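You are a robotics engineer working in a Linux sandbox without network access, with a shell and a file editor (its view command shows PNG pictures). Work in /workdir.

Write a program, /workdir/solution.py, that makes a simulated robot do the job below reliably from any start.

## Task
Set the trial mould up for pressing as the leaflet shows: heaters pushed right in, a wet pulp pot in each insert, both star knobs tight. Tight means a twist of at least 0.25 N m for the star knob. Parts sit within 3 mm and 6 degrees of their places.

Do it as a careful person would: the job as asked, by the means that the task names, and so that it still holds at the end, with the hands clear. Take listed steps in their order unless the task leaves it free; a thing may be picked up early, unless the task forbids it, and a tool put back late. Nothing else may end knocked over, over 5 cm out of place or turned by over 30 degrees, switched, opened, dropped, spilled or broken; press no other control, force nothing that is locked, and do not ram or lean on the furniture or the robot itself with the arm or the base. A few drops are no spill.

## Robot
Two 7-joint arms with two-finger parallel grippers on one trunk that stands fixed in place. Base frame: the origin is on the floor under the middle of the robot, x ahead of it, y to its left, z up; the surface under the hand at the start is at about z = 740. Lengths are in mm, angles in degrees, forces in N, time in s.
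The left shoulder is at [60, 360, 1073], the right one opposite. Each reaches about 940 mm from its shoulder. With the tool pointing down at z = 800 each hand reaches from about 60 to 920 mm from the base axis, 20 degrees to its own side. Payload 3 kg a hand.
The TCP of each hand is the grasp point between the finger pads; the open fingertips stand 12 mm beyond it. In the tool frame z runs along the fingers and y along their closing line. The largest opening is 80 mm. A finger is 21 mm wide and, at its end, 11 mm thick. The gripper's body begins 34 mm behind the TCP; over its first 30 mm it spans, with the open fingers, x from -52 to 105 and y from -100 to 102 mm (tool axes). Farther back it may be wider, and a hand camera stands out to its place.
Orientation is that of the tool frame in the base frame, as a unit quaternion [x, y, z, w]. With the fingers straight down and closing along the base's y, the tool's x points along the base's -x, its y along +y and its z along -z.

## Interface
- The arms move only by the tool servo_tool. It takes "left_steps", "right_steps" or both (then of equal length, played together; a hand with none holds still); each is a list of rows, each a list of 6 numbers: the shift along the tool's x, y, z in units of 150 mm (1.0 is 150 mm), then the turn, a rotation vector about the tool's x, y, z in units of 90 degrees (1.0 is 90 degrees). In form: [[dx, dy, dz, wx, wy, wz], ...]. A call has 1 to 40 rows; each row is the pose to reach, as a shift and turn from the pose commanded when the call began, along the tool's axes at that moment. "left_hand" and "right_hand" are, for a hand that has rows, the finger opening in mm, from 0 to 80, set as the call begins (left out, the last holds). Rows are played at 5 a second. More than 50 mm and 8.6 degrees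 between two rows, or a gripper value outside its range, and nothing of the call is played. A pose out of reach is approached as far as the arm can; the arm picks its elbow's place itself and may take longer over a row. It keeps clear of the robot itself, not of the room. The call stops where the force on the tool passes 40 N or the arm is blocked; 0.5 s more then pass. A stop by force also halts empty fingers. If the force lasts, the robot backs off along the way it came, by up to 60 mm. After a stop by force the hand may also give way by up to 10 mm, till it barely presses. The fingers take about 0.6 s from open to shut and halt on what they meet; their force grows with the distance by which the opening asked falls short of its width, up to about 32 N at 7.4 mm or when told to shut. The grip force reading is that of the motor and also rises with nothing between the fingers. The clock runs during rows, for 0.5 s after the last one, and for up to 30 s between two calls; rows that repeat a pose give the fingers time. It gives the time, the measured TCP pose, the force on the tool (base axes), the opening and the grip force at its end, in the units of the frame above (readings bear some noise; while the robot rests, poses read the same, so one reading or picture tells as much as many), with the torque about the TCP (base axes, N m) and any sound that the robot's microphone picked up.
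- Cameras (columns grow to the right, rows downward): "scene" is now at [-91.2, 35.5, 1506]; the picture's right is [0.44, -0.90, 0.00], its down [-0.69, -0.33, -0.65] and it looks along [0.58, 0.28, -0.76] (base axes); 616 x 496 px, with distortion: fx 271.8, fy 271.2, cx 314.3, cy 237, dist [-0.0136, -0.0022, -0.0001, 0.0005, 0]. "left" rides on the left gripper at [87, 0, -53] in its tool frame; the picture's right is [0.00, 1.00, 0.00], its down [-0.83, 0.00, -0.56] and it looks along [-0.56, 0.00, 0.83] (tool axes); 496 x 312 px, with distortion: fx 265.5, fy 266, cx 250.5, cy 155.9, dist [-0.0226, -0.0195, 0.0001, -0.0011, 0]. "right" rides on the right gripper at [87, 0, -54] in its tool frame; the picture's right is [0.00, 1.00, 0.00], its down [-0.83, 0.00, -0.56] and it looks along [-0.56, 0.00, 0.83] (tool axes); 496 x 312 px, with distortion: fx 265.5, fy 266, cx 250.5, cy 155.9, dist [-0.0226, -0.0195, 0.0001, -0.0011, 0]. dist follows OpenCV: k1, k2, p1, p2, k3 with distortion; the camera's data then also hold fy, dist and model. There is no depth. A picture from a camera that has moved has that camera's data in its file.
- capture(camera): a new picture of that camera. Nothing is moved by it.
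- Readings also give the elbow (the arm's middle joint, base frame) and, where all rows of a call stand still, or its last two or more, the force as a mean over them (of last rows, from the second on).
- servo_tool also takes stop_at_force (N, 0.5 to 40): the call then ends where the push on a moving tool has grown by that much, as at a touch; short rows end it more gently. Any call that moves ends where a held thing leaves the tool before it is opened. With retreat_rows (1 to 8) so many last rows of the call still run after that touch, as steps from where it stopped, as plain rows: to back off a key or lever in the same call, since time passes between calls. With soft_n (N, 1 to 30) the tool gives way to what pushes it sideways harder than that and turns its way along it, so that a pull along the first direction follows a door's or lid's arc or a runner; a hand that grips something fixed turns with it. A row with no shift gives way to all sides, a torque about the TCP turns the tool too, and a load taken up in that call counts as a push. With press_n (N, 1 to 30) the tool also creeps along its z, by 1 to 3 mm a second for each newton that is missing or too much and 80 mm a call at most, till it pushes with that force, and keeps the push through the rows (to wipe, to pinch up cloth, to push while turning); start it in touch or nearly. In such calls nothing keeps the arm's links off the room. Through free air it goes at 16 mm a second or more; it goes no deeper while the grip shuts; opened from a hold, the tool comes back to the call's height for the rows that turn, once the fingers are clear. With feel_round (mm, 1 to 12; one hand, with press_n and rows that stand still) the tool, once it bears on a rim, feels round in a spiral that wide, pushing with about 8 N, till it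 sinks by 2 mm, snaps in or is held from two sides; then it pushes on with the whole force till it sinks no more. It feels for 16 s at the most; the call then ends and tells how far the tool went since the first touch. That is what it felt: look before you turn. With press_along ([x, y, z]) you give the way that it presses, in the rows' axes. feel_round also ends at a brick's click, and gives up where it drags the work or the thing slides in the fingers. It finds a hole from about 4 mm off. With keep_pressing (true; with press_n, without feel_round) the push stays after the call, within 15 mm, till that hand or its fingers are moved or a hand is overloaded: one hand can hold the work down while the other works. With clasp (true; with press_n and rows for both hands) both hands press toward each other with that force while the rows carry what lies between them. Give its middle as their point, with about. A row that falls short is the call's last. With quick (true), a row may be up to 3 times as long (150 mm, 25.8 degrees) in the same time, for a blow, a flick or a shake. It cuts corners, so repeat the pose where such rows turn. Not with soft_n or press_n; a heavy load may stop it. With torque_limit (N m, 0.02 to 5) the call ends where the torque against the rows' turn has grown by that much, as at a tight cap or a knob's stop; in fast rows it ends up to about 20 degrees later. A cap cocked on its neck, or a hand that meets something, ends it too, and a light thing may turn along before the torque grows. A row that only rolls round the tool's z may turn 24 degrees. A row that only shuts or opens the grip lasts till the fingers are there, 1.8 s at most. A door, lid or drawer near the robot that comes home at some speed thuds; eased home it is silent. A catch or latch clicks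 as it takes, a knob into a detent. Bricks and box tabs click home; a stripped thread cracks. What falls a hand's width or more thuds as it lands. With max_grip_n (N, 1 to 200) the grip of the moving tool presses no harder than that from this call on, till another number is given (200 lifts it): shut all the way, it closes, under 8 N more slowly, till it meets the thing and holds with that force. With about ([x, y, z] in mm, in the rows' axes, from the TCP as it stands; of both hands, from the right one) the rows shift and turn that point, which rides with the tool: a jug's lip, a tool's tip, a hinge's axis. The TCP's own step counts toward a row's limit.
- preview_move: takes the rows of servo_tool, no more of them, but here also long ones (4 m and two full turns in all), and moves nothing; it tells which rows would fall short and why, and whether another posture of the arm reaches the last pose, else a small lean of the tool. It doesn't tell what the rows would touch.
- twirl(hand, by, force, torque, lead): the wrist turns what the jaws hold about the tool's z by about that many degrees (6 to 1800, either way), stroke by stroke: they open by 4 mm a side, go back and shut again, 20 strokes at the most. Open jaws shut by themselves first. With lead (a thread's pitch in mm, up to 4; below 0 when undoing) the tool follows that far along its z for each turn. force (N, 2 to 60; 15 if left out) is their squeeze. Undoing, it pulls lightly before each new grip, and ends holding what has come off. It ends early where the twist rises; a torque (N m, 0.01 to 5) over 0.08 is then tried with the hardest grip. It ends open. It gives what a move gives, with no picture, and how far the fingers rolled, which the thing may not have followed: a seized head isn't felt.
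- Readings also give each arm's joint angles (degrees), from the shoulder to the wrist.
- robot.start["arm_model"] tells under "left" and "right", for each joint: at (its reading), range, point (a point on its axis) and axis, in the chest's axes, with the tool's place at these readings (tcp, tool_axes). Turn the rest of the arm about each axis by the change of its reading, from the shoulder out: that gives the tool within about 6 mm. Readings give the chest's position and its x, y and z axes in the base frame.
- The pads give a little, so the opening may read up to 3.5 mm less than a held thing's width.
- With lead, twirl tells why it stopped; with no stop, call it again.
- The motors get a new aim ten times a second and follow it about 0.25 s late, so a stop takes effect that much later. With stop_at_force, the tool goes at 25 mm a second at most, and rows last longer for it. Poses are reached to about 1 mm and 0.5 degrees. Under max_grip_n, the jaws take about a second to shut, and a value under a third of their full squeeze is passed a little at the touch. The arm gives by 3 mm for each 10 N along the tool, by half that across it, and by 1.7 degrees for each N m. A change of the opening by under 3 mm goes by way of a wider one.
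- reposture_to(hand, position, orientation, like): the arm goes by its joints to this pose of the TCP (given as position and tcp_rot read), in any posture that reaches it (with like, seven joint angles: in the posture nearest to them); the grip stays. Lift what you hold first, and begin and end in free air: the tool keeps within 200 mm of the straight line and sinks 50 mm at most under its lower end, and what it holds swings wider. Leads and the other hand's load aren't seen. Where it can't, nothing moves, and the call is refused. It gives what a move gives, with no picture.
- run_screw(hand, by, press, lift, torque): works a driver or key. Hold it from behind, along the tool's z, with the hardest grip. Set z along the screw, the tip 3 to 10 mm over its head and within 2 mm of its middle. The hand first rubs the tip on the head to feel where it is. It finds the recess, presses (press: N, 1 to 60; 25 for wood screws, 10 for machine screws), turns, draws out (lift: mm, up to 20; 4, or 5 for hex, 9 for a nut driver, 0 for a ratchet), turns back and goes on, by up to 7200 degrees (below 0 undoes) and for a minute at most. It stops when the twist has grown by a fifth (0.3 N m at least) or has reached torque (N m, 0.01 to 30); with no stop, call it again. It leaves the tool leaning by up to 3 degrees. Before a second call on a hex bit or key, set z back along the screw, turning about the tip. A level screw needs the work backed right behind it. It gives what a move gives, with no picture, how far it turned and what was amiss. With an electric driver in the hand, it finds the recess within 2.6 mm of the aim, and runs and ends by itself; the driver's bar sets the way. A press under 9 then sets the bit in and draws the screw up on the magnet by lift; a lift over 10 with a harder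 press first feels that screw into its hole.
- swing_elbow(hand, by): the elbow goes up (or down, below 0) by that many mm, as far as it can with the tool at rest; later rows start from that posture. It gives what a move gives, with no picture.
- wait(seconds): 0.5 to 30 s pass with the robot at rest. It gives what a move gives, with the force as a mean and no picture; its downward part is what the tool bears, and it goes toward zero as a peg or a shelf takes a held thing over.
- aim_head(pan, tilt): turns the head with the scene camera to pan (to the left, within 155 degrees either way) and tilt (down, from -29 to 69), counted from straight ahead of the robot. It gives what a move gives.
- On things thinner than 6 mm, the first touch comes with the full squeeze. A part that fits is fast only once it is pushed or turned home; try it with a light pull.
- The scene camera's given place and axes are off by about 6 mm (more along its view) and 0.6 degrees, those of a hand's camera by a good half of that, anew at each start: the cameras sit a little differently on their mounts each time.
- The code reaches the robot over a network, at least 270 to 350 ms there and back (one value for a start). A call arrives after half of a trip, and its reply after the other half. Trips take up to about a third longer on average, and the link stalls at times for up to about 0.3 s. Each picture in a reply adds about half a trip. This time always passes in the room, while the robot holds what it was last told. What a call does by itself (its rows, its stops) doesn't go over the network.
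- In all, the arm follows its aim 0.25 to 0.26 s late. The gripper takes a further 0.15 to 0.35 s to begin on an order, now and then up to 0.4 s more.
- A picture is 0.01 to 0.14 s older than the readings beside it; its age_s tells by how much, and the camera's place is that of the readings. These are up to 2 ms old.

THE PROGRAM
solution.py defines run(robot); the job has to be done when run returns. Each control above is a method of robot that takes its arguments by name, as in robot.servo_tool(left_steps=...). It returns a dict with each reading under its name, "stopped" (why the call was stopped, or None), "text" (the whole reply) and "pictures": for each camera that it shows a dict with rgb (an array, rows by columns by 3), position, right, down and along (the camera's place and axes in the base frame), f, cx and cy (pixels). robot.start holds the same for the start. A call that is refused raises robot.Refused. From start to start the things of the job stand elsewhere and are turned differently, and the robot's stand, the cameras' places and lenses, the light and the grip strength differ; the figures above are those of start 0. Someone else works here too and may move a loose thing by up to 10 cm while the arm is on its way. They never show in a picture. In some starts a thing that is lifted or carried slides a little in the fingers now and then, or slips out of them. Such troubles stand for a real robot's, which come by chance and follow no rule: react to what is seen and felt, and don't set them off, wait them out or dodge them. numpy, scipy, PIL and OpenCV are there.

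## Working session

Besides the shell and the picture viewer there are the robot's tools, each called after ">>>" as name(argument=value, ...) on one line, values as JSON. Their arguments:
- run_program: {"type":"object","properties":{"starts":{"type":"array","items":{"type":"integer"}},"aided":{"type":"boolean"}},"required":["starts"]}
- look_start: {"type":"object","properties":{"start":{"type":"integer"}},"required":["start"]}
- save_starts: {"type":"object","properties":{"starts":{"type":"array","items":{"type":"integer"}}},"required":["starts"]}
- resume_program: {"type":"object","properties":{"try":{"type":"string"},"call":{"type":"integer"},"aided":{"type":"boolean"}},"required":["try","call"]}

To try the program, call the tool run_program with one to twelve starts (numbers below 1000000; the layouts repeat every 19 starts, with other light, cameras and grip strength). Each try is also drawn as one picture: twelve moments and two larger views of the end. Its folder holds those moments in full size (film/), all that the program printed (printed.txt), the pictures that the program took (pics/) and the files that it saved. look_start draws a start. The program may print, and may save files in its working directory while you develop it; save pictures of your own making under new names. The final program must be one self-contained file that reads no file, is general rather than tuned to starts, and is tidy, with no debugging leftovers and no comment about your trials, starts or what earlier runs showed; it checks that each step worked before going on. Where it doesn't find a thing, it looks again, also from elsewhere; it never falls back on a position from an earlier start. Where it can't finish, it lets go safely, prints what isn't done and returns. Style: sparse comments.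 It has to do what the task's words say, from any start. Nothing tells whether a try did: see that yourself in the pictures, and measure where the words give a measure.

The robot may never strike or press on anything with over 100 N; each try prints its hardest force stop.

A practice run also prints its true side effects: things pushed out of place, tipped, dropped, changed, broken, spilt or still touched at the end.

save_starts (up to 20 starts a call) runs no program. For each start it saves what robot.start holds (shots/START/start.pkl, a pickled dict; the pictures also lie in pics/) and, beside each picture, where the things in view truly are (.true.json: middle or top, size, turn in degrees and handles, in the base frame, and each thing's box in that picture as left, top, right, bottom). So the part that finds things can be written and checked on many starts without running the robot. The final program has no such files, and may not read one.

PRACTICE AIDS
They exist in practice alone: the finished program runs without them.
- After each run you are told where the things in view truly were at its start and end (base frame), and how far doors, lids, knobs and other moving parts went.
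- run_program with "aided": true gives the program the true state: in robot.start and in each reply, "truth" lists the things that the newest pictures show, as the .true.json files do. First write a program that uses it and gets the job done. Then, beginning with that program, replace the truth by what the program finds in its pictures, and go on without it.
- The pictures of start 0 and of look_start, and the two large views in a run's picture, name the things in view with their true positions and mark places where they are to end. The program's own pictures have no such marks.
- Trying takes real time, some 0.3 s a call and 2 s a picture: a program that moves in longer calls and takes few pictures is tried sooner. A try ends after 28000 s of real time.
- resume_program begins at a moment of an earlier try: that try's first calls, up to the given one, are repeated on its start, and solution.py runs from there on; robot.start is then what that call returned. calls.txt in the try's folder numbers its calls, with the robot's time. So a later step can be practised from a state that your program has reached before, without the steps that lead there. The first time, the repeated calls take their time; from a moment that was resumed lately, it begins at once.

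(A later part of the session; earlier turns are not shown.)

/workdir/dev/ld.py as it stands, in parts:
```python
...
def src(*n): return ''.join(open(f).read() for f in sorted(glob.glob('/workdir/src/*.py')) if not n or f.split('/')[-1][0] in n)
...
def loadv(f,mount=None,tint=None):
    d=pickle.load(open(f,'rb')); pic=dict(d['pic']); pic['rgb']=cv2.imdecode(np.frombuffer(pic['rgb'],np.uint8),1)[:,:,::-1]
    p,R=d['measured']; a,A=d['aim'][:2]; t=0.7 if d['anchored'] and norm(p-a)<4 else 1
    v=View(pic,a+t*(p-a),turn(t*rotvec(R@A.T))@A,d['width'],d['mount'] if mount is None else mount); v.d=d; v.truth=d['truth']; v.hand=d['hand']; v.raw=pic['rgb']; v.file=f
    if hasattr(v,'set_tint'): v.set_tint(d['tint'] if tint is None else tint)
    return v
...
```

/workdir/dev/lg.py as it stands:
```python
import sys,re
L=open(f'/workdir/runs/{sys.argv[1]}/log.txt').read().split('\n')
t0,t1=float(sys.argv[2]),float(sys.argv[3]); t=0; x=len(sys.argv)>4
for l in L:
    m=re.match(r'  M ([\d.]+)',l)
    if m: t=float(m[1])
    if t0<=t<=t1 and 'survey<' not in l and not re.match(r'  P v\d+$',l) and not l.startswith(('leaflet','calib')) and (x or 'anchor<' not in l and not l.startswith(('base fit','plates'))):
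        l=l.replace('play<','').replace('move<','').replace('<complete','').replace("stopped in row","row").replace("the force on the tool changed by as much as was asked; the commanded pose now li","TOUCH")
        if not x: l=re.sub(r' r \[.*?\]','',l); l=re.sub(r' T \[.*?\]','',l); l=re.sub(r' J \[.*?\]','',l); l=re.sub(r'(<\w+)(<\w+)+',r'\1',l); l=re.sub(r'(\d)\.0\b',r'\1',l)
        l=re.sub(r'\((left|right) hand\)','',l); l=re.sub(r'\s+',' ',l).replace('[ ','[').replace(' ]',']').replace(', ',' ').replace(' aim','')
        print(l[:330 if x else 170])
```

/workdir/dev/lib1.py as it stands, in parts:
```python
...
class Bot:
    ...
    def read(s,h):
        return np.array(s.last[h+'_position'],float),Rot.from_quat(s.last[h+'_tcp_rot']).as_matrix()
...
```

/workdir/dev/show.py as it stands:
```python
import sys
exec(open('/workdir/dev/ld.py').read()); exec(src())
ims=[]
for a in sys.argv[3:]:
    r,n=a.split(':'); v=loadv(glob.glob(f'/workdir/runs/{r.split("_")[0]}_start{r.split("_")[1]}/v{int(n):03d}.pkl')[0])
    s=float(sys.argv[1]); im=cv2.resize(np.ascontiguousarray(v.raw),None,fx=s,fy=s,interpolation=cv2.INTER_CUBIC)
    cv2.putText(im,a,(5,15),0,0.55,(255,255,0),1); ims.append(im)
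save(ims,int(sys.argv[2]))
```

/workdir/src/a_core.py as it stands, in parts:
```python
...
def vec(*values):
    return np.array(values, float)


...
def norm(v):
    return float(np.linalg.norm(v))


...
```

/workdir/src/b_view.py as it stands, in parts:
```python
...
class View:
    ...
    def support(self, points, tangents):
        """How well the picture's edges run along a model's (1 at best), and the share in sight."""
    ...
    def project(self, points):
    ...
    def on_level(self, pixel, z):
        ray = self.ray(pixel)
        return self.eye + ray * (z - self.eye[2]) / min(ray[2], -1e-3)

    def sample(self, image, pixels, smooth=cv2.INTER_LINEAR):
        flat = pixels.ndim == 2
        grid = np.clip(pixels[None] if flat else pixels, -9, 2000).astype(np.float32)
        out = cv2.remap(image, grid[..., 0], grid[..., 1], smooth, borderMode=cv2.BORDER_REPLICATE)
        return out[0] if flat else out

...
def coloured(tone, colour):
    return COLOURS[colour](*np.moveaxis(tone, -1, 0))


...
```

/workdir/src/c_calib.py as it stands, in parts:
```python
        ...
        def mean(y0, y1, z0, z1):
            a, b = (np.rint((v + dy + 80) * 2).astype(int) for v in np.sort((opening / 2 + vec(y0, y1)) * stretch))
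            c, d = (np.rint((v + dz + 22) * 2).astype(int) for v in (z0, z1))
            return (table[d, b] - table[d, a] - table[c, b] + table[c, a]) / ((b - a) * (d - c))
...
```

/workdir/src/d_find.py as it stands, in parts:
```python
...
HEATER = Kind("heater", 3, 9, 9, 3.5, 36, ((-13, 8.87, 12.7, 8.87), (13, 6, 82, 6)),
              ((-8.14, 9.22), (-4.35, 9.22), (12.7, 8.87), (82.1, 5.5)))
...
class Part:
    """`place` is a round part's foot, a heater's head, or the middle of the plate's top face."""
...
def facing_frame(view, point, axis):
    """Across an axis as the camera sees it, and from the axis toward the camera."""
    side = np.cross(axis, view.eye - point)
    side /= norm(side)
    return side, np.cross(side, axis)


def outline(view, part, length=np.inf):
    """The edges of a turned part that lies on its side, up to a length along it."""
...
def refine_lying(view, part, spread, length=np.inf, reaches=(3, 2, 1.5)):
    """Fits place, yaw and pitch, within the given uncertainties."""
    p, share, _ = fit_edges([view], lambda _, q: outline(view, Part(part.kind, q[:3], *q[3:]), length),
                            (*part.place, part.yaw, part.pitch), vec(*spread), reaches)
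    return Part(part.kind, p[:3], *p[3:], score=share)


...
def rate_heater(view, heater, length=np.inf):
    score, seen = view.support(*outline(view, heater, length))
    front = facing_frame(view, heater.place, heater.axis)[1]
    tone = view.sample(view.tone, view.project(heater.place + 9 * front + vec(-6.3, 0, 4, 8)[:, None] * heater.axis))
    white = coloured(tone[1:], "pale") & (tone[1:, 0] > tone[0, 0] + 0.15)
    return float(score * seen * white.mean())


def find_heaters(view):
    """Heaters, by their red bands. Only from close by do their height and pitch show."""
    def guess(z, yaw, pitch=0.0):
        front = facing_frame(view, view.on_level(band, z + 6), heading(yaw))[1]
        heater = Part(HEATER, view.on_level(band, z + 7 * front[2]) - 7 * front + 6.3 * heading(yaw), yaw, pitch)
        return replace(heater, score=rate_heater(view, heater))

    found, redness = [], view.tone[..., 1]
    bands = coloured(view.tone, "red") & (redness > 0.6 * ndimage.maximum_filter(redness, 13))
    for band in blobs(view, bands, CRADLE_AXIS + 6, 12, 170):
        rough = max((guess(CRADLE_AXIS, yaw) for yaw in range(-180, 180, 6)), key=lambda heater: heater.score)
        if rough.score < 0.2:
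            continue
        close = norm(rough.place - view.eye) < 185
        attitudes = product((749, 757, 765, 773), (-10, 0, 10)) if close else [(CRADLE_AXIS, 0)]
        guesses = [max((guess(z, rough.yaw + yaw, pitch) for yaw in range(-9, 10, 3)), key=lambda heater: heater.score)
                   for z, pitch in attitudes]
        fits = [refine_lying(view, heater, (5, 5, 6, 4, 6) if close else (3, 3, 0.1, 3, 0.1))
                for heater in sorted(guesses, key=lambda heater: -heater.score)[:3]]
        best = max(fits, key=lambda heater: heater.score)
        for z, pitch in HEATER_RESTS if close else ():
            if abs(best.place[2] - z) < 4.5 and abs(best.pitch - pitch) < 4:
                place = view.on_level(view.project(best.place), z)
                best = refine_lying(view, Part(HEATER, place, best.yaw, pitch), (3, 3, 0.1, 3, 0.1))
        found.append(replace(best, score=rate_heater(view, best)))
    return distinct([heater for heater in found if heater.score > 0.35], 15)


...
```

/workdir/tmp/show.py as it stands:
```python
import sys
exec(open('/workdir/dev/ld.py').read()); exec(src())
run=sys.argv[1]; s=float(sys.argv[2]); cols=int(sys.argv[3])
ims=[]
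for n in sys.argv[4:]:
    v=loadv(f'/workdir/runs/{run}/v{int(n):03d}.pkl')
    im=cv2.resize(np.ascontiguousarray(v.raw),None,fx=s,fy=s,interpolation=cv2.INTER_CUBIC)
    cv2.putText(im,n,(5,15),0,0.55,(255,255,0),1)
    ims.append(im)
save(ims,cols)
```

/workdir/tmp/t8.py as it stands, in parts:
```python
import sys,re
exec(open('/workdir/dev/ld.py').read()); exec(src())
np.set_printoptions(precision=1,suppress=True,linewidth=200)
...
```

```bash
cd /workdir; python3 dev/lg.py 050_start88 575 705 | cut -c1-200| grep -v "^lying"
```

```text
 M 575.6 l grip<pick [511.3 -243.7 770.] -90 0 0 d [0.4 1. -0.5] F [-0.8 0.4 0.1] w 51.1 20.8 
 P v062 insert [511 -236 766] y146 t16
 M 584.4 l travel<present [554.8 315.4 900.] -90 0 0 d [0.7 1. -2.] F [1.3 0.2 -4.3] w 51.1 21.3 
 P v063 heater [527 314 764] y-90 t90 insert [556 323 896] y146 t17
 M 587.1 l glide<present [554.6 315.4 830.6] -90 0 0 d [0.9 0.8 0.2] F [0.2 -0.2 -4.1] w 51.1 21.4 
 M 589.1 l touch<fit_upright [554.6 315.4 802.6] -90 0 0 d [1.5 0.1 11.8] F [-0.2 0.5 -3.6] w 51.1 20.8 ['row 6 : TOUCH']
 M 590.8 l fit_upright<advance [554.6 315.4 814.4] -90 0 0 d [1.6 -0.3 -0.3] F [-3.9 0.3 5.7] w 51.1 20.4 
 M 592.5 l touch<fit_upright [556.2 315.1 802.6] -90 -0 0 d [0. 0.3 10.9] F [1.5 0 -4.2] w 51.1 20.9 ['row 4 : TOUCH']
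 M 609.7 l fit_upright<advance [556.2 315.1 813.5] -90 -0 0 d [-1.2 -8.4 -3.1] F [0.2 -1.2 0.1] w 51.2 20.2 ['the left tool went since the first touch: [0.4 -8.4 -3.5]']
 M 611.3 l touch<fit_upright [555. 306.7 802.6] -87 -1 1 d [0. 0. 7.6] F [0.6 -0.2 -2.1] w 51.2 20.4 ['row 4 : TOUCH']
 M 612.9 l set_fingers<release [555. 306.7 810.3] -87 -1 1 d [-0.1 0. 0.] F [0.5 1.2 -1.3] w 65.9 0 
 M 614.6 l glide<rise [555. 306.7 890.] -87 -1 1 d [0.1 -0.5 1.3] F [0.7 0.5 -0.3] w 65.9 0.1 
 M 617.9 l travel<view_base [554.6 349.7 915.] -90 0 0 d [-0.8 0.7 -1.] F [0.8 0 -0.6] w 80 0 
 P v064 insert [556 311 805] y149 t13
misplaced insert [array([2.41 -13.85 0.])]
 M 620.3 l travel<view_base [579.9 324.7 915.] -90 0 0 d [-1.4 0.1 -0.4] F [0.2 -0.1 -0.6] w 80 0.1 
 P v065 insert [556 311 805] y149 t13
misplaced insert [array([0.59 -7.3  0.])]
 M 623 l travel<view_base [524.5 364.2 915.] -90 0 0 d [0.9 -0.1 0.1] F [-0.2 0.7 -0.4] w 80 0.1 
misplaced insert [array([2.86 -7.89 0.])]
SETBACK the insert isn't seen in its seat
 M 627.6 l travel<park [392. 650. 980.] -0 0 0 d [-0.9 0. -0.7] F [0.1 -0.2 0.2] w 80 0.1 
 P v069 heater [527 250 764] y-90 t90 insert [555 250 800] y-80 t0 sensor [516 218 800] y-111 t0 d base [555 250 794] y-90 t0
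 P v073 e rest [620 550 758] y-90 t0
 P v075 lp pot [476 558 756] y61 t0
BENCH [554.95 250.04 0.] -0 [('pot' [481 468 740] 0 0 0) ('pot' [508 639 740] 0 0 0) ('pot' [476 558 740] 0 0 0) ('sleeve' [573 -32 740] 0 0 0) ('sleeve' [652 154 740] 0 
STEP 6 insert (0 64 780)
 M 690.9 r travel<park [400. -500. 980.] -0 0 0 d [0.8 -1.8 -0.5] F [-0.5 0.4 -0.3] w 19.7 0 
 M 696.1 l travel<view_base [555. 349. 915.] -90 0 0 d [0.5 -1.2 0.5] F [-0.7 -0.2 0.4] w 79.8 0 
 P v079 heater [527 314 764] y-90 t90 insert [556 311 805] y149 t13
misplaced insert [array([2.35 -13.75 0.])]
 M 700.4 l travel<view_base [580.3 324.1 915.] -90 0 0 d [0.4 -0.5 -0.1] F [-0.6 0.4 -0.2] w 79.8 0 
 P v080 insert [556 311 805] y149 t13
misplaced insert [array([1.05 -7.44 0.])]
 M 703 l travel<view_base [524.9 364. 915.] -90 0 0 d [1.2 -2.1 -1.] F [0.4 -0.1 -0.8] w 79.8 0 
misplaced insert [array([2.25 -7.08 0.])]
SETBACK no insert is seen
```

```bash
cd /workdir; grep -n "SETBACK\|^STEP\|^grasp\|^sight\|^set down\|^poke\|^jut\|  P v.*insert" runs/050_start88/log.txt | cut -c1-200 | head -90; python3 dev/lg.py 050_start88 555 576 | cut -c1-200
```

```text
4:  P v001 insert [402.0, 384.0, 760.0] y66 t0
24:  P v011 insert [366.0, 663.0, 760.0] y-80 t0
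33:STEP 0 heater (-63.0, 64.0, 764.0)
34:grasp left insert [400.87 383.21 770.   -60.    -0.     0.  ] 0 3
37:  P v013 insert [402.0, 384.0, 760.0] y66 t0
38:sight insert [401.45 384.58 740.  ] [0.58 1.38 0.  ] 0.97 [0. 0. 0.]
39:grasp left insert [401.45 384.58 770.   -60.    -0.     0.  ] 0 3
43:  P v014 insert [402.0, 384.0, 760.0] y65 t0
44:set down insert [680.   224.   770.14  30.     0.     0.  ] [680.03 224.02 740.  ] 30.0 0.0
46:SETBACK the insert slipped from the fingers
91:STEP 0 heater (-63.0, 64.0, 764.0)
108:grasp left insert [ 400.49  332.05  770.   -119.99  -50.     -0.01] 130 75
110:  P v030 insert [402.0, 333.0, 760.0] y87 t180
114:sight insert [403.19 334.31 779.99] [ 2.7   2.26 -0.01] 0.91 [720.01 180.01   0.  ]
115:grasp left insert [ 403.19  334.31  769.99 -119.99  -50.     -0.01] 130 78
119:  P v031 insert [402.0, 333.0, 760.0] y87 t180
120:set down insert [680.   -16.   771.59 -74.99  28.     0.  ] [677.49  -6.65 766.  ] -74.99417741172996 90.0
125:jutting 0
126:grasp left heater [420.77  23.61 767.5    5.62  -0.     0.  ] 0 7
130:sight heater [422.73  22.4  764.01] [ 1.97 -1.21  0.01] 0.64 [ 4.17 -0.02  0.  ]
131:grasp left heater [422.73  22.4  767.51   4.17  -0.     0.  ] 0 10
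144:poke 0 (0.0, 0.0)
157:STEP 1 heater (-63.0, 0.0, 764.0)
158:jutting 0
159:grasp left heater [426.96 -35.41 767.5    4.17  -0.    -0.  ] 0 9
162:sight heater [425.44 -35.85 764.  ] [-1.52 -0.43  0.  ] 0.64 [ 4.04 -0.01  0.  ]
163:grasp left heater [425.44 -35.85 767.5    4.04  -0.     0.  ] 0 11
178:poke 1 (0.0, 1.6)
191:STEP 2 heater (-63.0, -64.0, 764.0)
192:jutting 0
193:grasp left heater [429.63 -93.   767.49   4.02  -0.01   0.  ] 0 3
196:sight heater [429.54 -93.4  763.99] [-0.09 -0.4  -0.01] 0.66 [4.14 0.02 0.  ]
197:grasp left heater [429.54 -93.4  767.49   4.14  -0.     0.  ] 0 1
209:poke 0 (0.0, 0.0)
222:STEP 3 sensor (-38.0, -32.0, 781.0)
223:grasp left sensor [441.17 111.49 768.   -10.    -0.     0.  ] 0 4
226:sight sensor [439.53 111.65 740.  ] [-1.64  0.15  0.  ] 0.75 [0. 0. 0.]
227:grasp left sensor [439.53 111.65 768.   -10.    -0.     0.  ] 0 4
248:STEP 4 insert (0.0, -64.0, 780.0)
249:grasp left insert [379.49 500.14 770.   -90.    -0.     0.  ] 0 2
251:  P v048 insert [377.0, 497.0, 760.0] y-82 t0
252:sight insert [377.87 498.62 740.  ] [-1.62 -1.52  0.  ] 0.98 [0. 0. 0.]
253:grasp left insert [377.87 498.62 770.   -90.    -0.     0.  ] 0 2
257:  P v049 insert [378.0, 497.0, 760.0] y-82 t0
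259:  P v050 insert [554.0, 185.0, 891.0] y-82 t0 heater [527.0, 186.0, 764.0] y-90 t90
267:  P v051 heater [527.0, 250.0, 764.0] y-90 t90 insert [555.0, 186.0, 800.0] y-82 t0 sensor [516.0, 218.0, 800.0] y-111 t0 d base [555.0, 250.0, 794.0] y-90 t0
270:STEP 5 insert (0.0, 0.0, 780.0)
271:grasp left insert [364.43 661.58 770.   -90.    -0.     0.  ] 0 3
273:  P v052 insert [366.0, 663.0, 760.0] y-80 t0
274:sight insert [365.12 663.73 740.  ] [0.68 2.15 0.  ] 0.97 [0. 0. 0.]
275:grasp left insert [365.12 663.73 770.   -90.    -0.     0.  ] 0 2
279:  P v053 insert [365.0, 663.0, 760.0] y-80 t0
281:  P v054 heater [527.0, 250.0, 764.0] y-90 t90 insert [554.0, 250.0, 890.0] y-80 t0 d base [555.0, 250.0, 794.0] y-90 t0
289:  P v055 heater [527.0, 314.0, 764.0] y-90 t90 insert [555.0, 250.0, 800.0] y-80 t0 d base [555.0, 250.0, 794.0] y-90 t0
292:STEP 6 insert (0.0, 64.0, 780.0)
293:grasp right insert [686.3  -39.49 766.   105.01  24.     0.  ] -66.0 76
297:  P v056 insert [681.0, -23.0, 766.0] y-165 t90
299:sight insert [674.62  -6.3  765.93] [-2.87  0.35 -0.07] 0.8 [-73.85  90.05   0.  ]
300:grasp right insert [684.08 -38.95 765.9  106.15  24.     0.  ] -66.04551612722364 78
304:  P v057 insert [680.0, -23.0, 766.0] y-166 t90
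305:set down insert [ 520.   -240.    777.82  -28.85  -56.      0.  ] [ 525.35 -242.95  740.  ] -28.84547179024993 -0.0
310:grasp left insert [ 525.35 -242.95  770.    -88.85   -0.      0.  ] 0 11
315:  P v058 insert [514.0, -238.0, 768.0] y135 t24 r knob [535.0, -215.0, 751.0] y22 t24
319:  P v059 insert [514.0, -238.0, 768.0] y135 t24 r knob [535.0, -215.0, 751.0] y22 t24
320:sight insert [ 510.1  -242.49  740.  ] [-15.25   0.46   0.  ] 0.72 [0. 0. 0.]
321:grasp left insert [ 510.1  -242.49  770.    -90.     -0.      0.  ] 0 28
324:  P v060 insert [514.0, -238.0, 768.0] y135 t24 r knob [535.0, -215.0, 751.0] y22 t24
328:  P v061 insert [514.0, -238.0, 768.0] y135 t24 r knob [535.0, -215.0, 751.0] y22 t24
330:sight insert [ 511.29 -243.74  740.  ] [ 1.19 -1.25  0.  ] 0.76 [0. 0. 0.]
331:grasp left insert [ 511.29 -243.74  770.    -90.     -0.      0.  ] 0 5
335:  P v062 insert [511.0, -236.0, 766.0] y146 t16
337:  P v063 heater [527.0, 314.0, 764.0] y-90 t90 insert [556.0, 323.0, 896.0] y146 t17
349:  P v064 insert [556.0, 311.0, 805.0] y149 t13
353:  P v065 insert [556.0, 311.0, 805.0] y149 t13
360:SETBACK the insert isn't seen in its seat
369:  P v069 heater [527.0, 250.0, 764.0] y-90 t90 insert [555.0, 250.0, 800.0] y-80 t0 sensor [516.0, 218.0, 800.0] y-111 t0 d base [555.0, 250.0, 794.0] y-90 t0
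402:STEP 6 insert (0.0, 64.0, 780.0)
406:  P v079 heater [527.0, 314.0, 764.0] y-90 t90 insert [556.0, 311.0, 805.0] y149 t13
411:  P v080 insert [556.0, 311.0, 805.0] y149 t13
418:SETBACK no insert is seen
452:STEP 6 insert (0.0, 64.0, 780.0)
456:  P v094 heater [527.0, 314.0, 764.0] y-90 t90 insert [556.0, 311.0, 805.0] y149 t13
460:  P v095 insert [556.0, 311.0, 805.0] y149 t13
467:SETBACK no insert is seen
503:STEP 6 insert (0.0, 64.0, 780.0)
508:  P v109 heater [527.0, 314.0, 764.0] y-90 t90 insert [556.0, 311.0, 805.0] y149 t13
513:  P v110 insert [556.0, 311.0, 805.0] y149 t13
520:SETBACK no insert is seen
529:  P v114 heater [527.0, 250.0, 764.0] y-90 t90 insert [555.0, 250.0, 800.0] y-80 t0 sensor [516.0, 218.0, 800.0] y-111 t0 d base [555.0, 250.0, 794.0] y-90 t0
561:STEP 6 insert (0.0, 64.0, 780.0)
 M 557.5 l travel<pick [510.1 -242.5 818.] -90 0 0 d [1.3 0.7 1.5] F [0.1 -0.1 -0.2] w 72.1 0 
 P v060 insert [514 -238 768] y135 t24 r knob [535 -215 751] y22 t24
lying insert [(423 0.29) (243 0.35) (450 0.34) (90 0.33) (360 0.41)]
lying insert [(0 0.3) (180 0.3) (359 0.3) (179 0.3) (360 -0.03)]
 M 565.2 l glide<rise [510.1 -242.5 928.] -90 0 0 d [0.5 -0.4 1.] F [-0.1 0.2 -0.2] w 72.1 0.2 
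 P v061 insert [514 -238 768] y135 t24 r knob [535 -215 751] y22 t24
 M 568.9 l glide<sight [510.1 -242.5 818.] -90 0 0 d [0.2 1.6 -2.1] F [0.4 -0.6 1] w 72.1 0.1 
sight insert [511.29 -243.74 740.] [1.19 -1.25 0.] 0.76 [0. 0. 0.]
grasp left insert [511.29 -243.74 770. -90. -0. 0.] 0 5
 M 570.9 l pick<fetch [511.3 -243.7 808.4] -90 0 0 d [-0.6 -1.7 -1.2] F [-1.1 0 -0.1] w 72.1 0.1 
 M 573.6 l touch<pick [511.3 -243.7 770.] -90 0 0 d [0.7 0.6 -0.6] F [-0.4 -0.2 0.7] w 72.1 0 
 M 575.6 l grip<pick [511.3 -243.7 770.] -90 0 0 d [0.4 1. -0.5] F [-0.8 0.4 0.1] w 51.1 20.8 
 P v062 insert [511 -236 766] y146 t16
```

```bash
cd /workdir; python3 dev/lg.py 050_start84 238 260 | cut -c1-220;echo; python3 dev/lg.py 050_start84 340 400 | cut -c1-220 | head -50; echo; python3 dev/lg.py 050_start84 468 490 | cut -c1-220;  python3 dev/lg.py 050_start84 590 612 | cut -c1-220
```

```text
 M 238.5 r travel<pick [363.2 -222.2 815.5] 1 0 0 d [0.6 1.5 0.] F [-0.6 -0.8 -0.4] w 36.4 0.1 
 P v034 heater [397 -223 764] y-89 t90
sight heater [363.2 -223.51 764.01] [0.01 -1.32 0.01] 0.61 [1.29 -0.02 0.]
grasp right heater [363.2 -223.51 767.51 1.29 -0. 0.] 0 7
 M 245.1 r pick<fetch [363.2 -223.5 805.9] 1 0 0 d [-0.1 0.8 -1.] F [0 -0.1 0.3] w 36.4 0 
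 M 247.7 r touch<pick [363.2 -223.5 767.5] 1 0 0 d [-0.6 0.7 -0.5] F [-1.4 0.4 -0.8] w 36.4 0 
 M 250.2 r grip<pick [363.2 -223.5 767.5] 1 0 0 d [-0.5 0.7 -0.8] F [-0.3 0.7 0] w 16.6 26.2 
 P v035 heater [397 -223 764] y-89 t90
 M 255.2 r travel<present [441.4 164.5 900.] 0 0 0 d [-32.4 -162.6 -28.7] F [-0.1 -0.5 -0.1] w 0.1 18.8 ['row 18 : the held thing left the tool; the commanded pose is now
SETBACK the heater slipped from the fingers
 M 256.6 r glide<rise [409. 1.9 921.3] 1 -0 -0 d [0.3 0.7 1.5] F [-0.8 0.3 -0.5] w 0.1 19.5 

 M 344.3 l travel<view_base [415.2 101.8 895.] 0 0 0 d [-0.2 -0.9 -0.6] F [0.4 -0.2 -0.2] w 79.5 0 
misplaced heater []
jutting 0
grasp left heater [362.52 -164.89 767.5 1.76 0. 0.] 0 9
 M 352.1 l travel<pick [362.5 -164.9 815.5] 2 0 0 d [1.2 0.1 -0.6] F [0.1 0.5 -0.4] w 36.4 0.1 
 P v051 heater [396 -165 764] y-89 t90 cradle [399 -165 752] y-89 t0
sight heater [360.17 -166.8 764.] [-2.35 -1.91 -0.] 0.63 [1.24 0.01 0.]
grasp left heater [360.17 -166.8 767.5 1.24 -0. 0.] 0 12
 M 359.2 l pick<fetch [360.2 -166.8 805.9] 1 0 0 d [0.3 0.3 -0.3] F [-0.7 -1.1 -0.2] w 36.4 0 
 M 361.9 l touch<pick [360.2 -166.8 767.5] 1 0 0 d [-0.8 0.3 -0.8] F [-0.6 0.1 -0.4] w 36.4 0.2 
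 M 364.1 l grip<pick [360.2 -166.8 767.5] 1 0 0 d [-0.7 0. -0.7] F [0.4 -0.4 0.1] w 16.8 26.4 
 P v052 heater [396 -165 764] y-89 t90 cradle [399 -165 752] y-89 t0
 M 370.3 l travel<present [441.2 163.7 900.] 0 0 0 d [-0.7 1.5 -1.5] F [-0.2 0.2 -0.4] w 16.5 25.9 
 P v053 heater [477 164 891] y-91 t83
 M 375.8 l travel<fit_heater [362.4 163.6 802.] 0 0 0 d [-0.6 0.2 -0.2] F [-1 0 -0.7] w 16.5 26 
 M 378.2 l touch<fit_heater [362.4 163.6 767.] 0 0 0 d [-0.6 0.6 -0.4] F [1.5 0.2 -0.3] w 16.5 26.3 
 M 379.3 l glide<fit_heater [365.4 163.6 767.] 0 0 0 d [1. 0.2 0.3] F [0.4 -0.9 -0.8] w 16.5 26.4 
 M 380.7 l touch<fit_heater [384.4 163.7 767.] 0 0 0 d [-14.4 -0.1 0.3] F [-1 1 -1.5] w 16.5 25.9 ['row 3 : TOUCH']
 M 381.9 l glide<fit_heater [364. 163.6 767.] 0 0 0 d [-2.4 0.2 -0.8] F [0.2 -0.1 -0.9] w 16.5 26.3 
 M 383 l glide<fit_heater [365.3 163.6 767.] 0 2 0 d [-2.1 -0.9 0.3] F [0.2 0.1 -0.2] w 16.5 26 
 M 385.3 l touch<fit_heater [384.3 163.7 767.] 0 2 0 d [-13.4 -0.5 -0.2] F [-0.9 -0.1 -0.3] w 16.5 25.9 ['row 7 : TOUCH']
 M 386.5 l glide<fit_heater [364.9 163.6 767.] 0 2 0 d [0.7 0.3 -1.8] F [-0.6 -0.5 -0.8] w 16.5 26 
 M 387.6 l glide<fit_heater [365.5 163.6 767.] 0 -2 0 d [0.4 0.1 -1.3] F [-0.1 -0.3 -0.5] w 16.5 25.7 
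 M 389.1 l touch<fit_heater [384.5 163.7 767.] 0 -2 0 d [-15.5 0.2 -1.2] F [-0.2 -0.1 -0.7] w 16.5 26 ['row 4 : TOUCH']
 M 390.4 l glide<fit_heater [363. 163.6 767.] 0 -2 0 d [0.6 0.4 -0.5] F [0.8 -0.3 -1.3] w 16.5 25.9 
 M 391.4 l glide<fit_heater [365.3 163.6 767.] -1 1 0 d [-0.1 -0.7 -0.8] F [0.1 -0.4 -0.8] w 16.5 26.3 
 M 393.5 l touch<fit_heater [384.3 163.7 767.] -1 1 0 d [-13.7 0.9 -0.2] F [-0.5 -0.6 -0.2] w 16.5 25.1 ['row 6 : TOUCH']
 M 394.7 l glide<fit_heater [364.6 163.6 767.] -1 1 0 d [1.3 0.6 0.6] F [-0.3 -0.8 -1.1] w 16.5 26.6 
 M 395.8 l glide<fit_heater [365.3 163.6 767.] 2 1 0 d [1.7 1.2 -0.6] F [0.4 0.5 0.2] w 16.5 25.2 
 M 397.7 l touch<fit_heater [384.3 163.6 767.] 2 1 0 d [-13.3 0.4 0.1] F [0 -0.5 -0.5] w 16.5 26.8 ['row 5 : TOUCH']
 M 398.9 l glide<fit_heater [365. 163.6 767.] 2 1 0 d [-0.2 -0.7 0.4] F [-0.4 -0.1 0] w 16.5 26 
 M 400 l glide<fit_heater [365.2 163.6 767.] 0 3 0 d [0.7 0.6 -0.5] F [-0.2 0.9 0.3] w 16.5 26.2 

 M 469.2 l touch<fit_heater [384.3 163.7 767.] -3 2 0 d [-14.1 2.1 -0.2] F [-1.7 0.6 -0.5] w 16.5 25.8 ['row 6 : TOUCH']
 M 470.5 l glide<fit_heater [364.2 163.6 767.] -3 2 0 d [-0. 1.1 -0.1] F [-1 -0.8 -0.8] w 16.5 26.1 
SETBACK the heater doesn't find its bore
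 M 471.9 l glide<rise [364.2 163.6 817.] -3 2 0 d [-0.2 0.6 -0.5] F [-0.1 0.3 -1] w 16.5 26.1 
set down heater [536. -160. 751.88 -92.87 0. 0.] [535.98 -160.47 748.87] -92.87056943446846 0
 M 480.4 l travel<set_down [536. -160. 769.9] -93 0 0 d [-1.2 -0.1 -1.1] F [-0.9 -0.3 -0.8] w 16.5 26.2 
 M 482.2 l touch<set_down [536. -160. 745.9] -93 0 0 d [0.3 -0.8 13.7] F [0 0 -0.1] w 16.5 26.2 ['row 5 : TOUCH']
 M 484 l set_fingers<release [536. -160. 759.6] -93 0 0 d [0.8 1.2 -0.7] F [0.1 0 -0.4] w 36 0 
 M 485.7 l glide<set_down [536. -160. 807.6] -93 0 0 d [1.2 -0.4 0.5] F [0.3 -0.3 0.1] w 36 0.1 
 M 591.8 l travel<pick [537.8 -156.9 815.5] -94 0 0 d [0. -1. 0.] F [-0.2 0.1 -0.7] w 36.5 0 
 P v071 heater [535 -196 748] y176 t88
 M 594.8 l glide<rise [537.8 -156.9 925.5] -94 0 0 d [0.7 0.4 -0.5] F [-0.4 0.3 -0.5] w 36.5 0.1 
 P v072 heater [535 -196 748] y176 t88
 M 599.6 l glide<sight [537.8 -156.9 815.5] -94 0 0 d [-0.1 0. 0.5] F [0.6 -0.7 0.2] w 36.5 0.1 
sight heater [537.72 -155.3 764.] [-0.06 1.62 -0.] 0.63 [-93.53 0. 0.]
grasp left heater [537.72 -155.3 767.5 -93.53 -0. 0.] 0 5
 M 601 l pick<fetch [537.7 -155.3 805.9] -94 0 0 d [0.4 -0.7 0.1] F [0.2 0.4 -0.5] w 36.5 0.2 
 M 603.6 l touch<pick [537.7 -155.3 767.5] -94 0 0 d [-1.4 -0.3 -0.6] F [0.4 0.2 -0.6] w 36.5 0 
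 M 605.7 l grip<pick [537.7 -155.3 767.5] -94 0 0 d [-0.3 0.4 1.9] F [0.2 -0.5 2.9] w 0 18.1 
 M 607.5 l set_fingers<grip [537.7 -155.3 767.5] -94 0 0 d [0.7 -0.4 0.8] F [0.7 0.4 -0.7] w 35.8 0.1 
SETBACK grasp failed
 M 609.2 l glide<pick [537.7 -155.3 815.5] -94 0 0 d [0.5 1.2 0.4] F [0.3 -0.6 0.1] w 35.8 0.1 
grasp left heater [538.45 -155.34 767.42 -93.53 -0. -12.] 0 21
 M 611 l travel<pick [548.4 -156. 814.4] -94 -0 -12 d [-0.4 0.1 2.3] F [-0.6 0.5 1] w 35.8 0 
 P v073 heater [538 -197 748] y180 t88
```

```bash
cd /workdir; python3 dev/lg.py 050_start88 505 556 | cut -c1-220; grep -n "knob" runs/050_start88/log.txt | cut -c1-100 | head -20;  grep "^BENCH" runs/050_start88/log.txt | head -2 | grep -o "('r knob[^)]*)"; python3 dev/show.py 1.3 3 050_84:71 050_84:72 050_84:73 050_88:57 050_88:58 050_88:63
```

```text
 M 524.3 r travel<set_down [520. -240. 795.8] -29 -56 0 d [2.4 1.9 1.6] F [-0.5 -0.4 1.1] w 51.6 20.3 
 M 525.6 r touch<set_down [520. -240. 771.8] -29 -56 0 d [0.3 -1.2 25.2] F [0.3 -0.3 -4.1] w 51.6 20.2 ['row 2 : the force on the tool changed by as much as was asked; th
 M 527.5 r set_fingers<release [520. -240. 797.] -29 -56 0 d [0.8 0.9 1.2] F [-0.5 -0.3 0.1] w 65.7 0.1 
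 M 529.1 r glide<set_down [546.1 -254.4 829.1] -29 -56 0 d [1. 0.3 -0.6] F [-0.9 0.6 -0.2] w 65.7 0 
grasp left insert [525.35 -242.95 770. -88.85 -0. 0.] 0 11
 M 534.5 r travel<park [400. -500. 980.] -0 0 0 d [-1.8 2.8 0.] F [-0.2 0.7 -0.2] w 65.7 0.1 
 M 544.2 l travel<pick [525.4 -242.9 818.] -89 0 0 d [-1.3 -0.9 -0.7] F [0.3 0.3 -0.2] w 72.1 0.2 
 P v058 insert [514 -238 768] y135 t24 r knob [535 -215 751] y22 t24
lying insert [(598 0.31) (164 0.46) (344 0.46) (59 0.28) (360 0.48)]
lying insert [(0 0.29) (180 0.29) (360 0.29) (180 0.29) (360 -0.03)]
 M 551 l glide<rise [525.4 -242.9 928.] -89 0 0 d [-1.7 2.2 1.3] F [0.6 -0.6 -0.5] w 72.1 0.1 
 P v059 insert [514 -238 768] y135 t24 r knob [535 -215 751] y22 t24
sight insert [510.1 -242.49 740.] [-15.25 0.46 0.] 0.72 [0. 0. 0.]
grasp left insert [510.1 -242.49 770. -90. -0. 0.] 0 28
32:BENCH [554.37 250.04   0.  ] -0.1 [('heater', [426.0, -35.0, 764.0], 6, 0, 0), ('heater', [422.0,
59:  P v018 r knob [549.0, -162.0, 749.0] y9 t0
90:BENCH [554.02 250.58   0.  ] -0.0 [('heater', [421.0, 24.0, 764.0], 6, 0, 0), ('heater', [425.0, 
315:  P v058 insert [514.0, -238.0, 768.0] y135 t24 r knob [535.0, -215.0, 751.0] y22 t24
319:  P v059 insert [514.0, -238.0, 768.0] y135 t24 r knob [535.0, -215.0, 751.0] y22 t24
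324:  P v060 insert [514.0, -238.0, 768.0] y135 t24 r knob [535.0, -215.0, 751.0] y22 t24
328:  P v061 insert [514.0, -238.0, 768.0] y135 t24 r knob [535.0, -215.0, 751.0] y22 t24
401:BENCH [554.95 250.04   0.  ] -0.0 [('pot', [481.0, 468.0, 740.0], 0, 0, 0), ('pot', [508.0, 639.
451:BENCH [554.31 249.97   0.  ] -0.5 [('pot', [508.0, 638.0, 740.0], 0, 0, 0), ('pot', [477.0, 557.
502:BENCH [553.74 250.44   0.  ] -0.1 [('pot', [475.0, 559.0, 740.0], 0, 0, 0), ('pot', [506.0, 640.
560:BENCH [555.13 250.05   0.  ] -0.0 [('pot', [480.0, 469.0, 740.0], 0, 0, 0), ('pot', [508.0, 640.
612:BENCH [555.09 250.6    0.  ] 0.0 [('pot', [475.0, 558.0, 740.0], 0, 0, 0), ('pot', [506.0, 639.0
('r knob', [547.0, -163.0, 740.0], 0, 0, 0)
('r knob', [777.0, -87.0, 740.0], 0, 0, 0)
('r knob', [547.0, -162.0, 740.0], 0, 0, 0)
('r knob', [776.0, -86.0, 740.0], 0, 0, 0)
```

View /workdir/tmp/m.png

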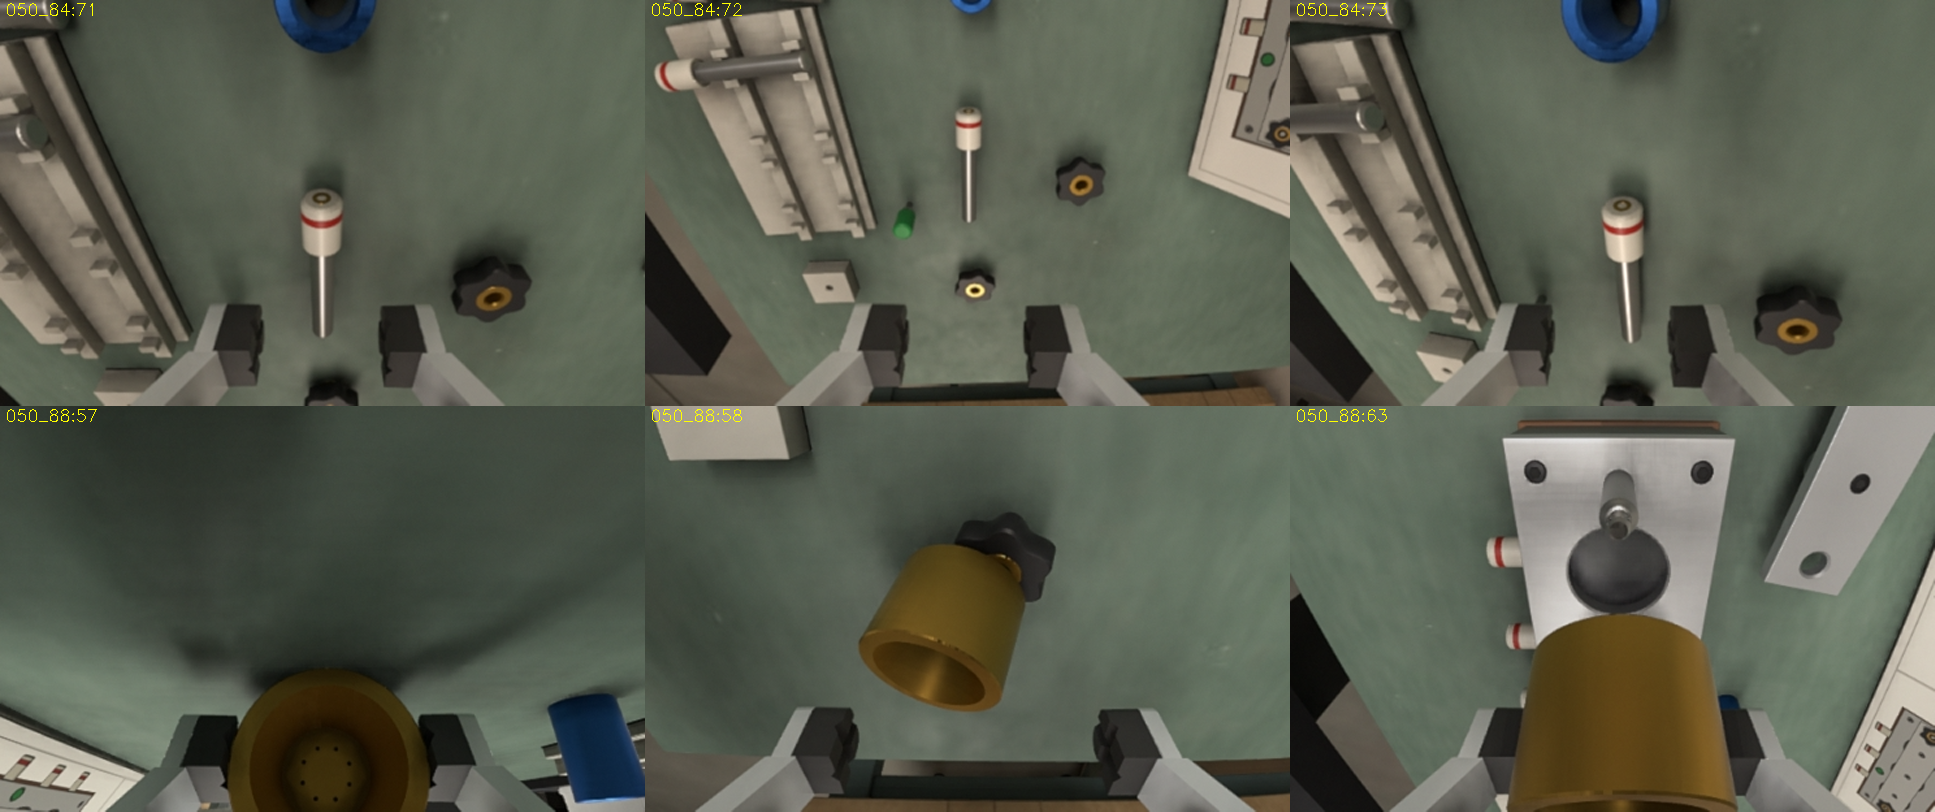

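```bash
cd /workdir; cat > tmp/t9.py <<'E'
import sys
exec(open('/workdir/dev/ld.py').read()); 
s=src().replace("        if rough.score < 0.2:","        print('rough',rough.place,rough.yaw,rough.score,norm(rough.place-view.eye))\n        if rough.score < 0.2:").replace("        found.append(replace(best, score=rate_heater(view, best)))","        found.append(replace(best, score=rate_heater(view, best))); print([(f.place,round(f.yaw),round(f.pitch),round(f.score,2)) for f in fits], found[-1])")
exec(s)
np.set_printoptions(precision=1,suppress=True,linewidth=200)
for n in (71,72,73):
    v=loadv(f'/workdir/runs/050_start84/v{n:03d}.pkl')
    print(n); h=find_heaters(v)
    t=Part(HEATER,vec(537.3,-161.3,749),-94,2); t=refine_lying(v,t,(3,3,.1,3,.1)); print('true',t,rate_heater(v,t),v.support(*outline(v,t)))
    front = facing_frame(v, t.place, t.axis)[1]
    print(np.round(v.sample(v.tone, v.project(t.place + 9 * front + vec(-6.3, 0, 4, 8)[:, None] * t.axis)),2).tolist())
E
python3 tmp/t9.py
```

```text
71
true Part(kind=Kind(name='heater', count=3, radius=9, height=9, grip=3.5, opening=36, flanks=((-13, 8.87, 12.7, 8.87), (13, 6, 82, 6)), arcs=((-8.14, 9.22), (-4.35, 9.22), (12.7, 8.87), (82.1, 5.5)), rims=(), colours=(), body=()), place=array([ 536.8, -161.1,  749. ]), yaw=np.float64(-93.27047038249279), pitch=np.float64(2.0176009037601252), roll=0.0, score=np.float64(0.872093023255814)) 0.6327285473033892 (np.float64(0.6327285473033892), np.float64(1.0))
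[[-0.3100000023841858, 0.7200000286102295, 0.05000000074505806], [0.5600000023841858, 0.14000000059604645, 0.05000000074505806], [0.550000011920929, 0.14000000059604645, 0.05000000074505806], [0.5400000214576721, 0.14000000059604645, 0.05000000074505806]]
72
rough [ 703.4 -104.6  764. ] -84 0.15522699922425975 270.991239140877
rough [ 360.  -108.3  764. ] 0 0.56295817077741 288.4485740938537
[(array([ 361.2, -108.2,  764. ]), 1, 0, np.float64(0.77))] Part(kind=Kind(name='heater', count=3, radius=9, height=9, grip=3.5, opening=36, flanks=((-13, 8.87, 12.7, 8.87), (13, 6, 82, 6)), arcs=((-8.14, 9.22), (-4.35, 9.22), (12.7, 8.87), (82.1, 5.5)), rims=(), colours=(), body=()), place=array([ 361.2, -108.2,  764. ]), yaw=np.float64(1.146712387603927), pitch=np.float64(-0.003599658487394966), roll=0.0, score=0.6673661813921672)
rough [ 702.1 -122.9  764. ] 108 0.11288456511091652 273.40709758257077
rough [ 537.4 -156.1  764. ] -90 0.5054219874231198 234.8002211709951
[(array([ 537.7, -155.3,  764. ]), -94, 0, np.float64(0.65))] Part(kind=Kind(name='heater', count=3, radius=9, height=9, grip=3.5, opening=36, flanks=((-13, 8.87, 12.7, 8.87), (13, 6, 82, 6)), arcs=((-8.14, 9.22), (-4.35, 9.22), (12.7, 8.87), (82.1, 5.5)), rims=(), colours=(), body=()), place=array([ 537.7, -155.3,  764. ]), yaw=np.float64(-93.52799945816528), pitch=np.float64(0.003483443473378809), roll=0.0, score=0.629586973358941)
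true Part(kind=Kind(name='heater', count=3, radius=9, height=9, grip=3.5, opening=36, flanks=((-13, 8.87, 12.7, 8.87), (13, 6, 82, 6)), arcs=((-8.14, 9.22), (-4.35, 9.22), (12.7, 8.87), (82.1, 5.5)), rims=(), colours=(), body=()), place=array([ 536.6, -161.1,  749. ]), yaw=np.float64(-93.12040239815218), pitch=np.float64(2.006269182898513), roll=0.0, score=np.float64(0.9418604651162791)) 0.7009528254768228 (np.float64(0.7009528254768228), np.float64(1.0))
[[-0.33000001311302185, 0.7699999809265137, 0.009999999776482582], [0.6200000047683716, 0.14000000059604645, 0.03999999910593033], [0.6200000047683716, 0.15000000596046448, 0.03999999910593033], [0.6299999952316284, 0.14000000059604645, 0.03999999910593033]]
73
true Part(kind=Kind(name='heater', count=3, radius=9, height=9, grip=3.5, opening=36, flanks=((-13, 8.87, 12.7, 8.87), (13, 6, 82, 6)), arcs=((-8.14, 9.22), (-4.35, 9.22), (12.7, 8.87), (82.1, 5.5)), rims=(), colours=(), body=()), place=array([ 537.7, -163.4,  749. ]), yaw=np.float64(-93.82389876956468), pitch=np.float64(2.00167908756126), roll=0.0, score=np.float64(0.5581395348837209)) 0.5946559799304506 (np.float64(0.5946559799304506), np.float64(1.0))
[[-0.28999999165534973, 0.7699999809265137, 0.03999999910593033], [0.6499999761581421, 0.14000000059604645, 0.05000000074505806], [0.6700000166893005, 0.14000000059604645, 0.05000000074505806], [0.6700000166893005, 0.14000000059604645, 0.05000000074505806]]
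```

```bash
cd /workdir; cat > tmp/t10.py <<'E'
import sys
exec(open('/workdir/dev/ld.py').read()); exec(src())
for n in (71,73,51):
    view=loadv(f'/workdir/runs/050_start84/v{n:03d}.pkl')
    redness = view.tone[..., 1]
    bands = coloured(view.tone, "red") & (redness > 0.6 * ndimage.maximum_filter(redness, 13))
    _, _, stats, centres = cv2.connectedComponentsWithStats(bands * view.clear)
    print(n,view.clear.mean(),view.eye)
    for area, pixel in zip(stats[1:, cv2.CC_STAT_AREA], centres[1:]):
        distance = norm(view.on_level(pixel, 770) - view.eye)
        print(area,pixel,distance,area * (distance / view.focal[0]) ** 2)
E
python3 tmp/t10.py
```

```text
71 0.9079042597187759 [544.95638858 -67.57743429 871.42239758]
38 [239.         170.81578947] 128.09546410348852 8.845493115824508
41 [254.         171.14634146] 128.04971494282378 9.537005605377702
73 0.9082208953680728 [566.93522102 -66.57624349 870.2974717 ]
32 [246.8125  176.03125] 132.03163351866732 7.913651490630912
50 [262.36 176.08] 130.02487302846117 11.992061034020628
51 0.9080334987593052 [ 272.96291038 -165.88452737  870.87715674]
155 [355.54193548 178.89032258] 140.13312731702038 43.18016282543298
141 [421.31914894 182.20567376] 156.94443121037503 49.26992290140393
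145 [244.4        178.75172414] 130.47459895048013 35.01796405654472
28 [425.14285714 261.17857143] 214.40525409802422 18.259960257985654
32 [456.53125 260.40625] 226.83526790623094 23.358345877833177
32 [482.5     260.40625] 239.82837105679576 26.11091210543579
4 [436.5 261.5] 219.2508841298589 2.727807048022943
3 [442. 261.] 221.0304456986666 2.0792006522498307
4 [469.   260.75] 233.1893588706443 3.085662320136594
2 [494.5 260. ] 246.14067429984064 1.7189677024774415
2 [398.  285.5] 231.51481925080446 1.5207524879747953
```

```bash
cd /workdir; cat > tmp/t10.py <<'E'
import sys
exec(open('/workdir/dev/ld.py').read()); exec(src())
np.set_printoptions(precision=2,suppress=True,linewidth=250)
view=loadv(f'/workdir/runs/050_start84/v071.pkl')
for c in (1,2): print(view.tone[167:178,232:262:2,c])
view=loadv(f'/workdir/runs/050_start84/v051.pkl')
for c in (1,2): print(view.tone[175:184,230:260:2,c])
E
python3 tmp/t10.py
```

```text
[[0.7  0.8  0.4  0.23 0.17 0.16 0.15 0.15 0.15 0.16 0.17 0.19 0.24 0.43 0.77]
 [0.62 1.08 0.75 0.4  0.25 0.21 0.18 0.17 0.18 0.19 0.22 0.27 0.44 0.81 1.04]
 [0.47 1.05 1.18 0.76 0.47 0.34 0.27 0.24 0.25 0.29 0.38 0.51 0.83 1.16 1.  ]
 [0.32 0.77 1.25 1.18 0.89 0.64 0.49 0.42 0.43 0.53 0.71 0.94 1.23 1.22 0.75]
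 [0.21 0.49 1.04 1.29 1.2  1.01 0.77 0.63 0.65 0.84 1.08 1.25 1.29 1.   0.48]
 [0.15 0.3  0.62 1.06 1.24 1.13 0.88 0.72 0.76 0.98 1.2  1.26 1.08 0.61 0.29]
 [0.12 0.2  0.33 0.6  0.98 1.06 0.88 0.73 0.77 0.97 1.12 0.98 0.63 0.34 0.19]
 [0.1  0.15 0.2  0.32 0.53 0.73 0.74 0.65 0.68 0.8  0.73 0.52 0.33 0.21 0.15]
 [0.1  0.13 0.16 0.21 0.28 0.39 0.44 0.42 0.43 0.46 0.39 0.28 0.21 0.16 0.14]
 [0.09 0.13 0.14 0.16 0.18 0.23 0.25 0.25 0.25 0.25 0.22 0.19 0.16 0.15 0.14]
 [0.09 0.12 0.14 0.15 0.15 0.17 0.17 0.17 0.17 0.17 0.16 0.15 0.15 0.14 0.14]]
[[-0.04 -0.03  0.02  0.04  0.04  0.04  0.04  0.05  0.04  0.04  0.03  0.04  0.03  0.01 -0.05]
 [-0.   -0.06 -0.02  0.03  0.04  0.04  0.04  0.05  0.05  0.04  0.03  0.04  0.01 -0.04 -0.08]
 [ 0.02 -0.07 -0.09 -0.02  0.01  0.04  0.05  0.05  0.05  0.04  0.02  0.01 -0.04 -0.11 -0.08]
 [ 0.02 -0.03 -0.1  -0.08 -0.03  0.01  0.03  0.05  0.04  0.03 -0.01 -0.06 -0.09 -0.15 -0.05]
 [ 0.03  0.01 -0.06 -0.1  -0.05 -0.04  0.02  0.05  0.03 -0.   -0.04 -0.07 -0.09 -0.09 -0.01]
 [ 0.03  0.04 -0.   -0.07 -0.05 -0.02  0.03  0.06  0.05  0.01 -0.02 -0.09 -0.07 -0.02  0.01]
 [ 0.03  0.04  0.03  0.01 -0.01 -0.01  0.02  0.05  0.04 -0.   -0.02 -0.05 -0.    0.01  0.01]
 [ 0.02  0.03  0.04  0.04  0.03  0.01  0.    0.04  0.03 -0.01 -0.01  0.01  0.03  0.02  0.  ]
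 [ 0.02  0.03  0.04  0.05  0.04  0.04  0.03  0.04  0.03  0.02  0.02  0.03  0.03  0.02  0.  ]
 [ 0.01  0.02  0.03  0.04  0.04  0.05  0.05  0.06  0.05  0.04  0.03  0.03  0.03  0.02  0.  ]
 [ 0.01  0.02  0.03  0.04  0.03  0.04  0.04  0.05  0.04  0.04  0.03  0.02  0.02  0.02  0.01]]
[[0.89 0.62 0.36 0.25 0.2  0.18 0.17 0.17 0.18 0.18 0.19 0.24 0.34 0.57 0.9 ]
 [0.96 0.97 0.65 0.4  0.31 0.25 0.24 0.24 0.24 0.25 0.3  0.4  0.62 0.91 1.01]
 [0.89 1.11 0.98 0.71 0.54 0.44 0.4  0.4  0.41 0.45 0.56 0.72 0.96 1.1  0.97]
 [0.69 1.07 1.12 1.04 0.92 0.8  0.75 0.74 0.76 0.81 0.95 1.02 1.1  1.1  0.77]
 [0.45 0.91 1.12 1.15 1.1  1.09 1.12 1.1  1.11 1.11 1.12 1.13 1.1  0.94 0.5 ]
 [0.29 0.61 1.01 1.13 1.14 1.15 1.18 1.19 1.19 1.18 1.16 1.09 0.96 0.62 0.32]
 [0.21 0.36 0.68 0.95 1.04 1.09 1.13 1.17 1.15 1.13 1.06 0.9  0.62 0.35 0.22]
 [0.18 0.23 0.38 0.57 0.73 0.87 0.98 1.   0.96 0.89 0.73 0.53 0.35 0.23 0.18]
 [0.16 0.18 0.23 0.32 0.41 0.51 0.61 0.64 0.59 0.51 0.4  0.3  0.22 0.18 0.16]]
[[-0.04 -0.03  0.02  0.03  0.02  0.02  0.02  0.02  0.03  0.03  0.02  0.03  0.03 -0.01 -0.05]
 [-0.04 -0.05 -0.01  0.02  0.02  0.02  0.02  0.02  0.03  0.03  0.02  0.01 -0.   -0.04 -0.08]
 [-0.05 -0.03 -0.04 -0.03 -0.01  0.    0.    0.01  0.02  0.01 -0.01 -0.01 -0.02 -0.05 -0.06]
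 [-0.04 -0.03 -0.03 -0.07 -0.05 -0.03 -0.04 -0.03 -0.   -0.03 -0.02 -0.03 -0.01 -0.04 -0.03]
 [-0.02 -0.05 -0.06 -0.06 -0.05 -0.02 -0.06 -0.08 -0.02 -0.02 -0.02 -0.04 -0.02 -0.05  0.  ]
 [-0.   -0.02 -0.07 -0.08 -0.03 -0.   -0.04 -0.06 -0.03 -0.03 -0.05 -0.06 -0.05 -0.02  0.02]
 [ 0.01  0.01 -0.05 -0.06 -0.04 -0.02 -0.05 -0.04 -0.05 -0.05 -0.07 -0.06 -0.04  0.02  0.02]
 [ 0.02  0.01 -0.   -0.02 -0.04 -0.03 -0.06 -0.06 -0.07 -0.03 -0.03 -0.    0.01  0.02  0.02]
 [ 0.01  0.    0.01  0.01 -0.01 -0.   -0.01 -0.01 -0.    0.01  0.01  0.02  0.02  0.02  0.02]]
```

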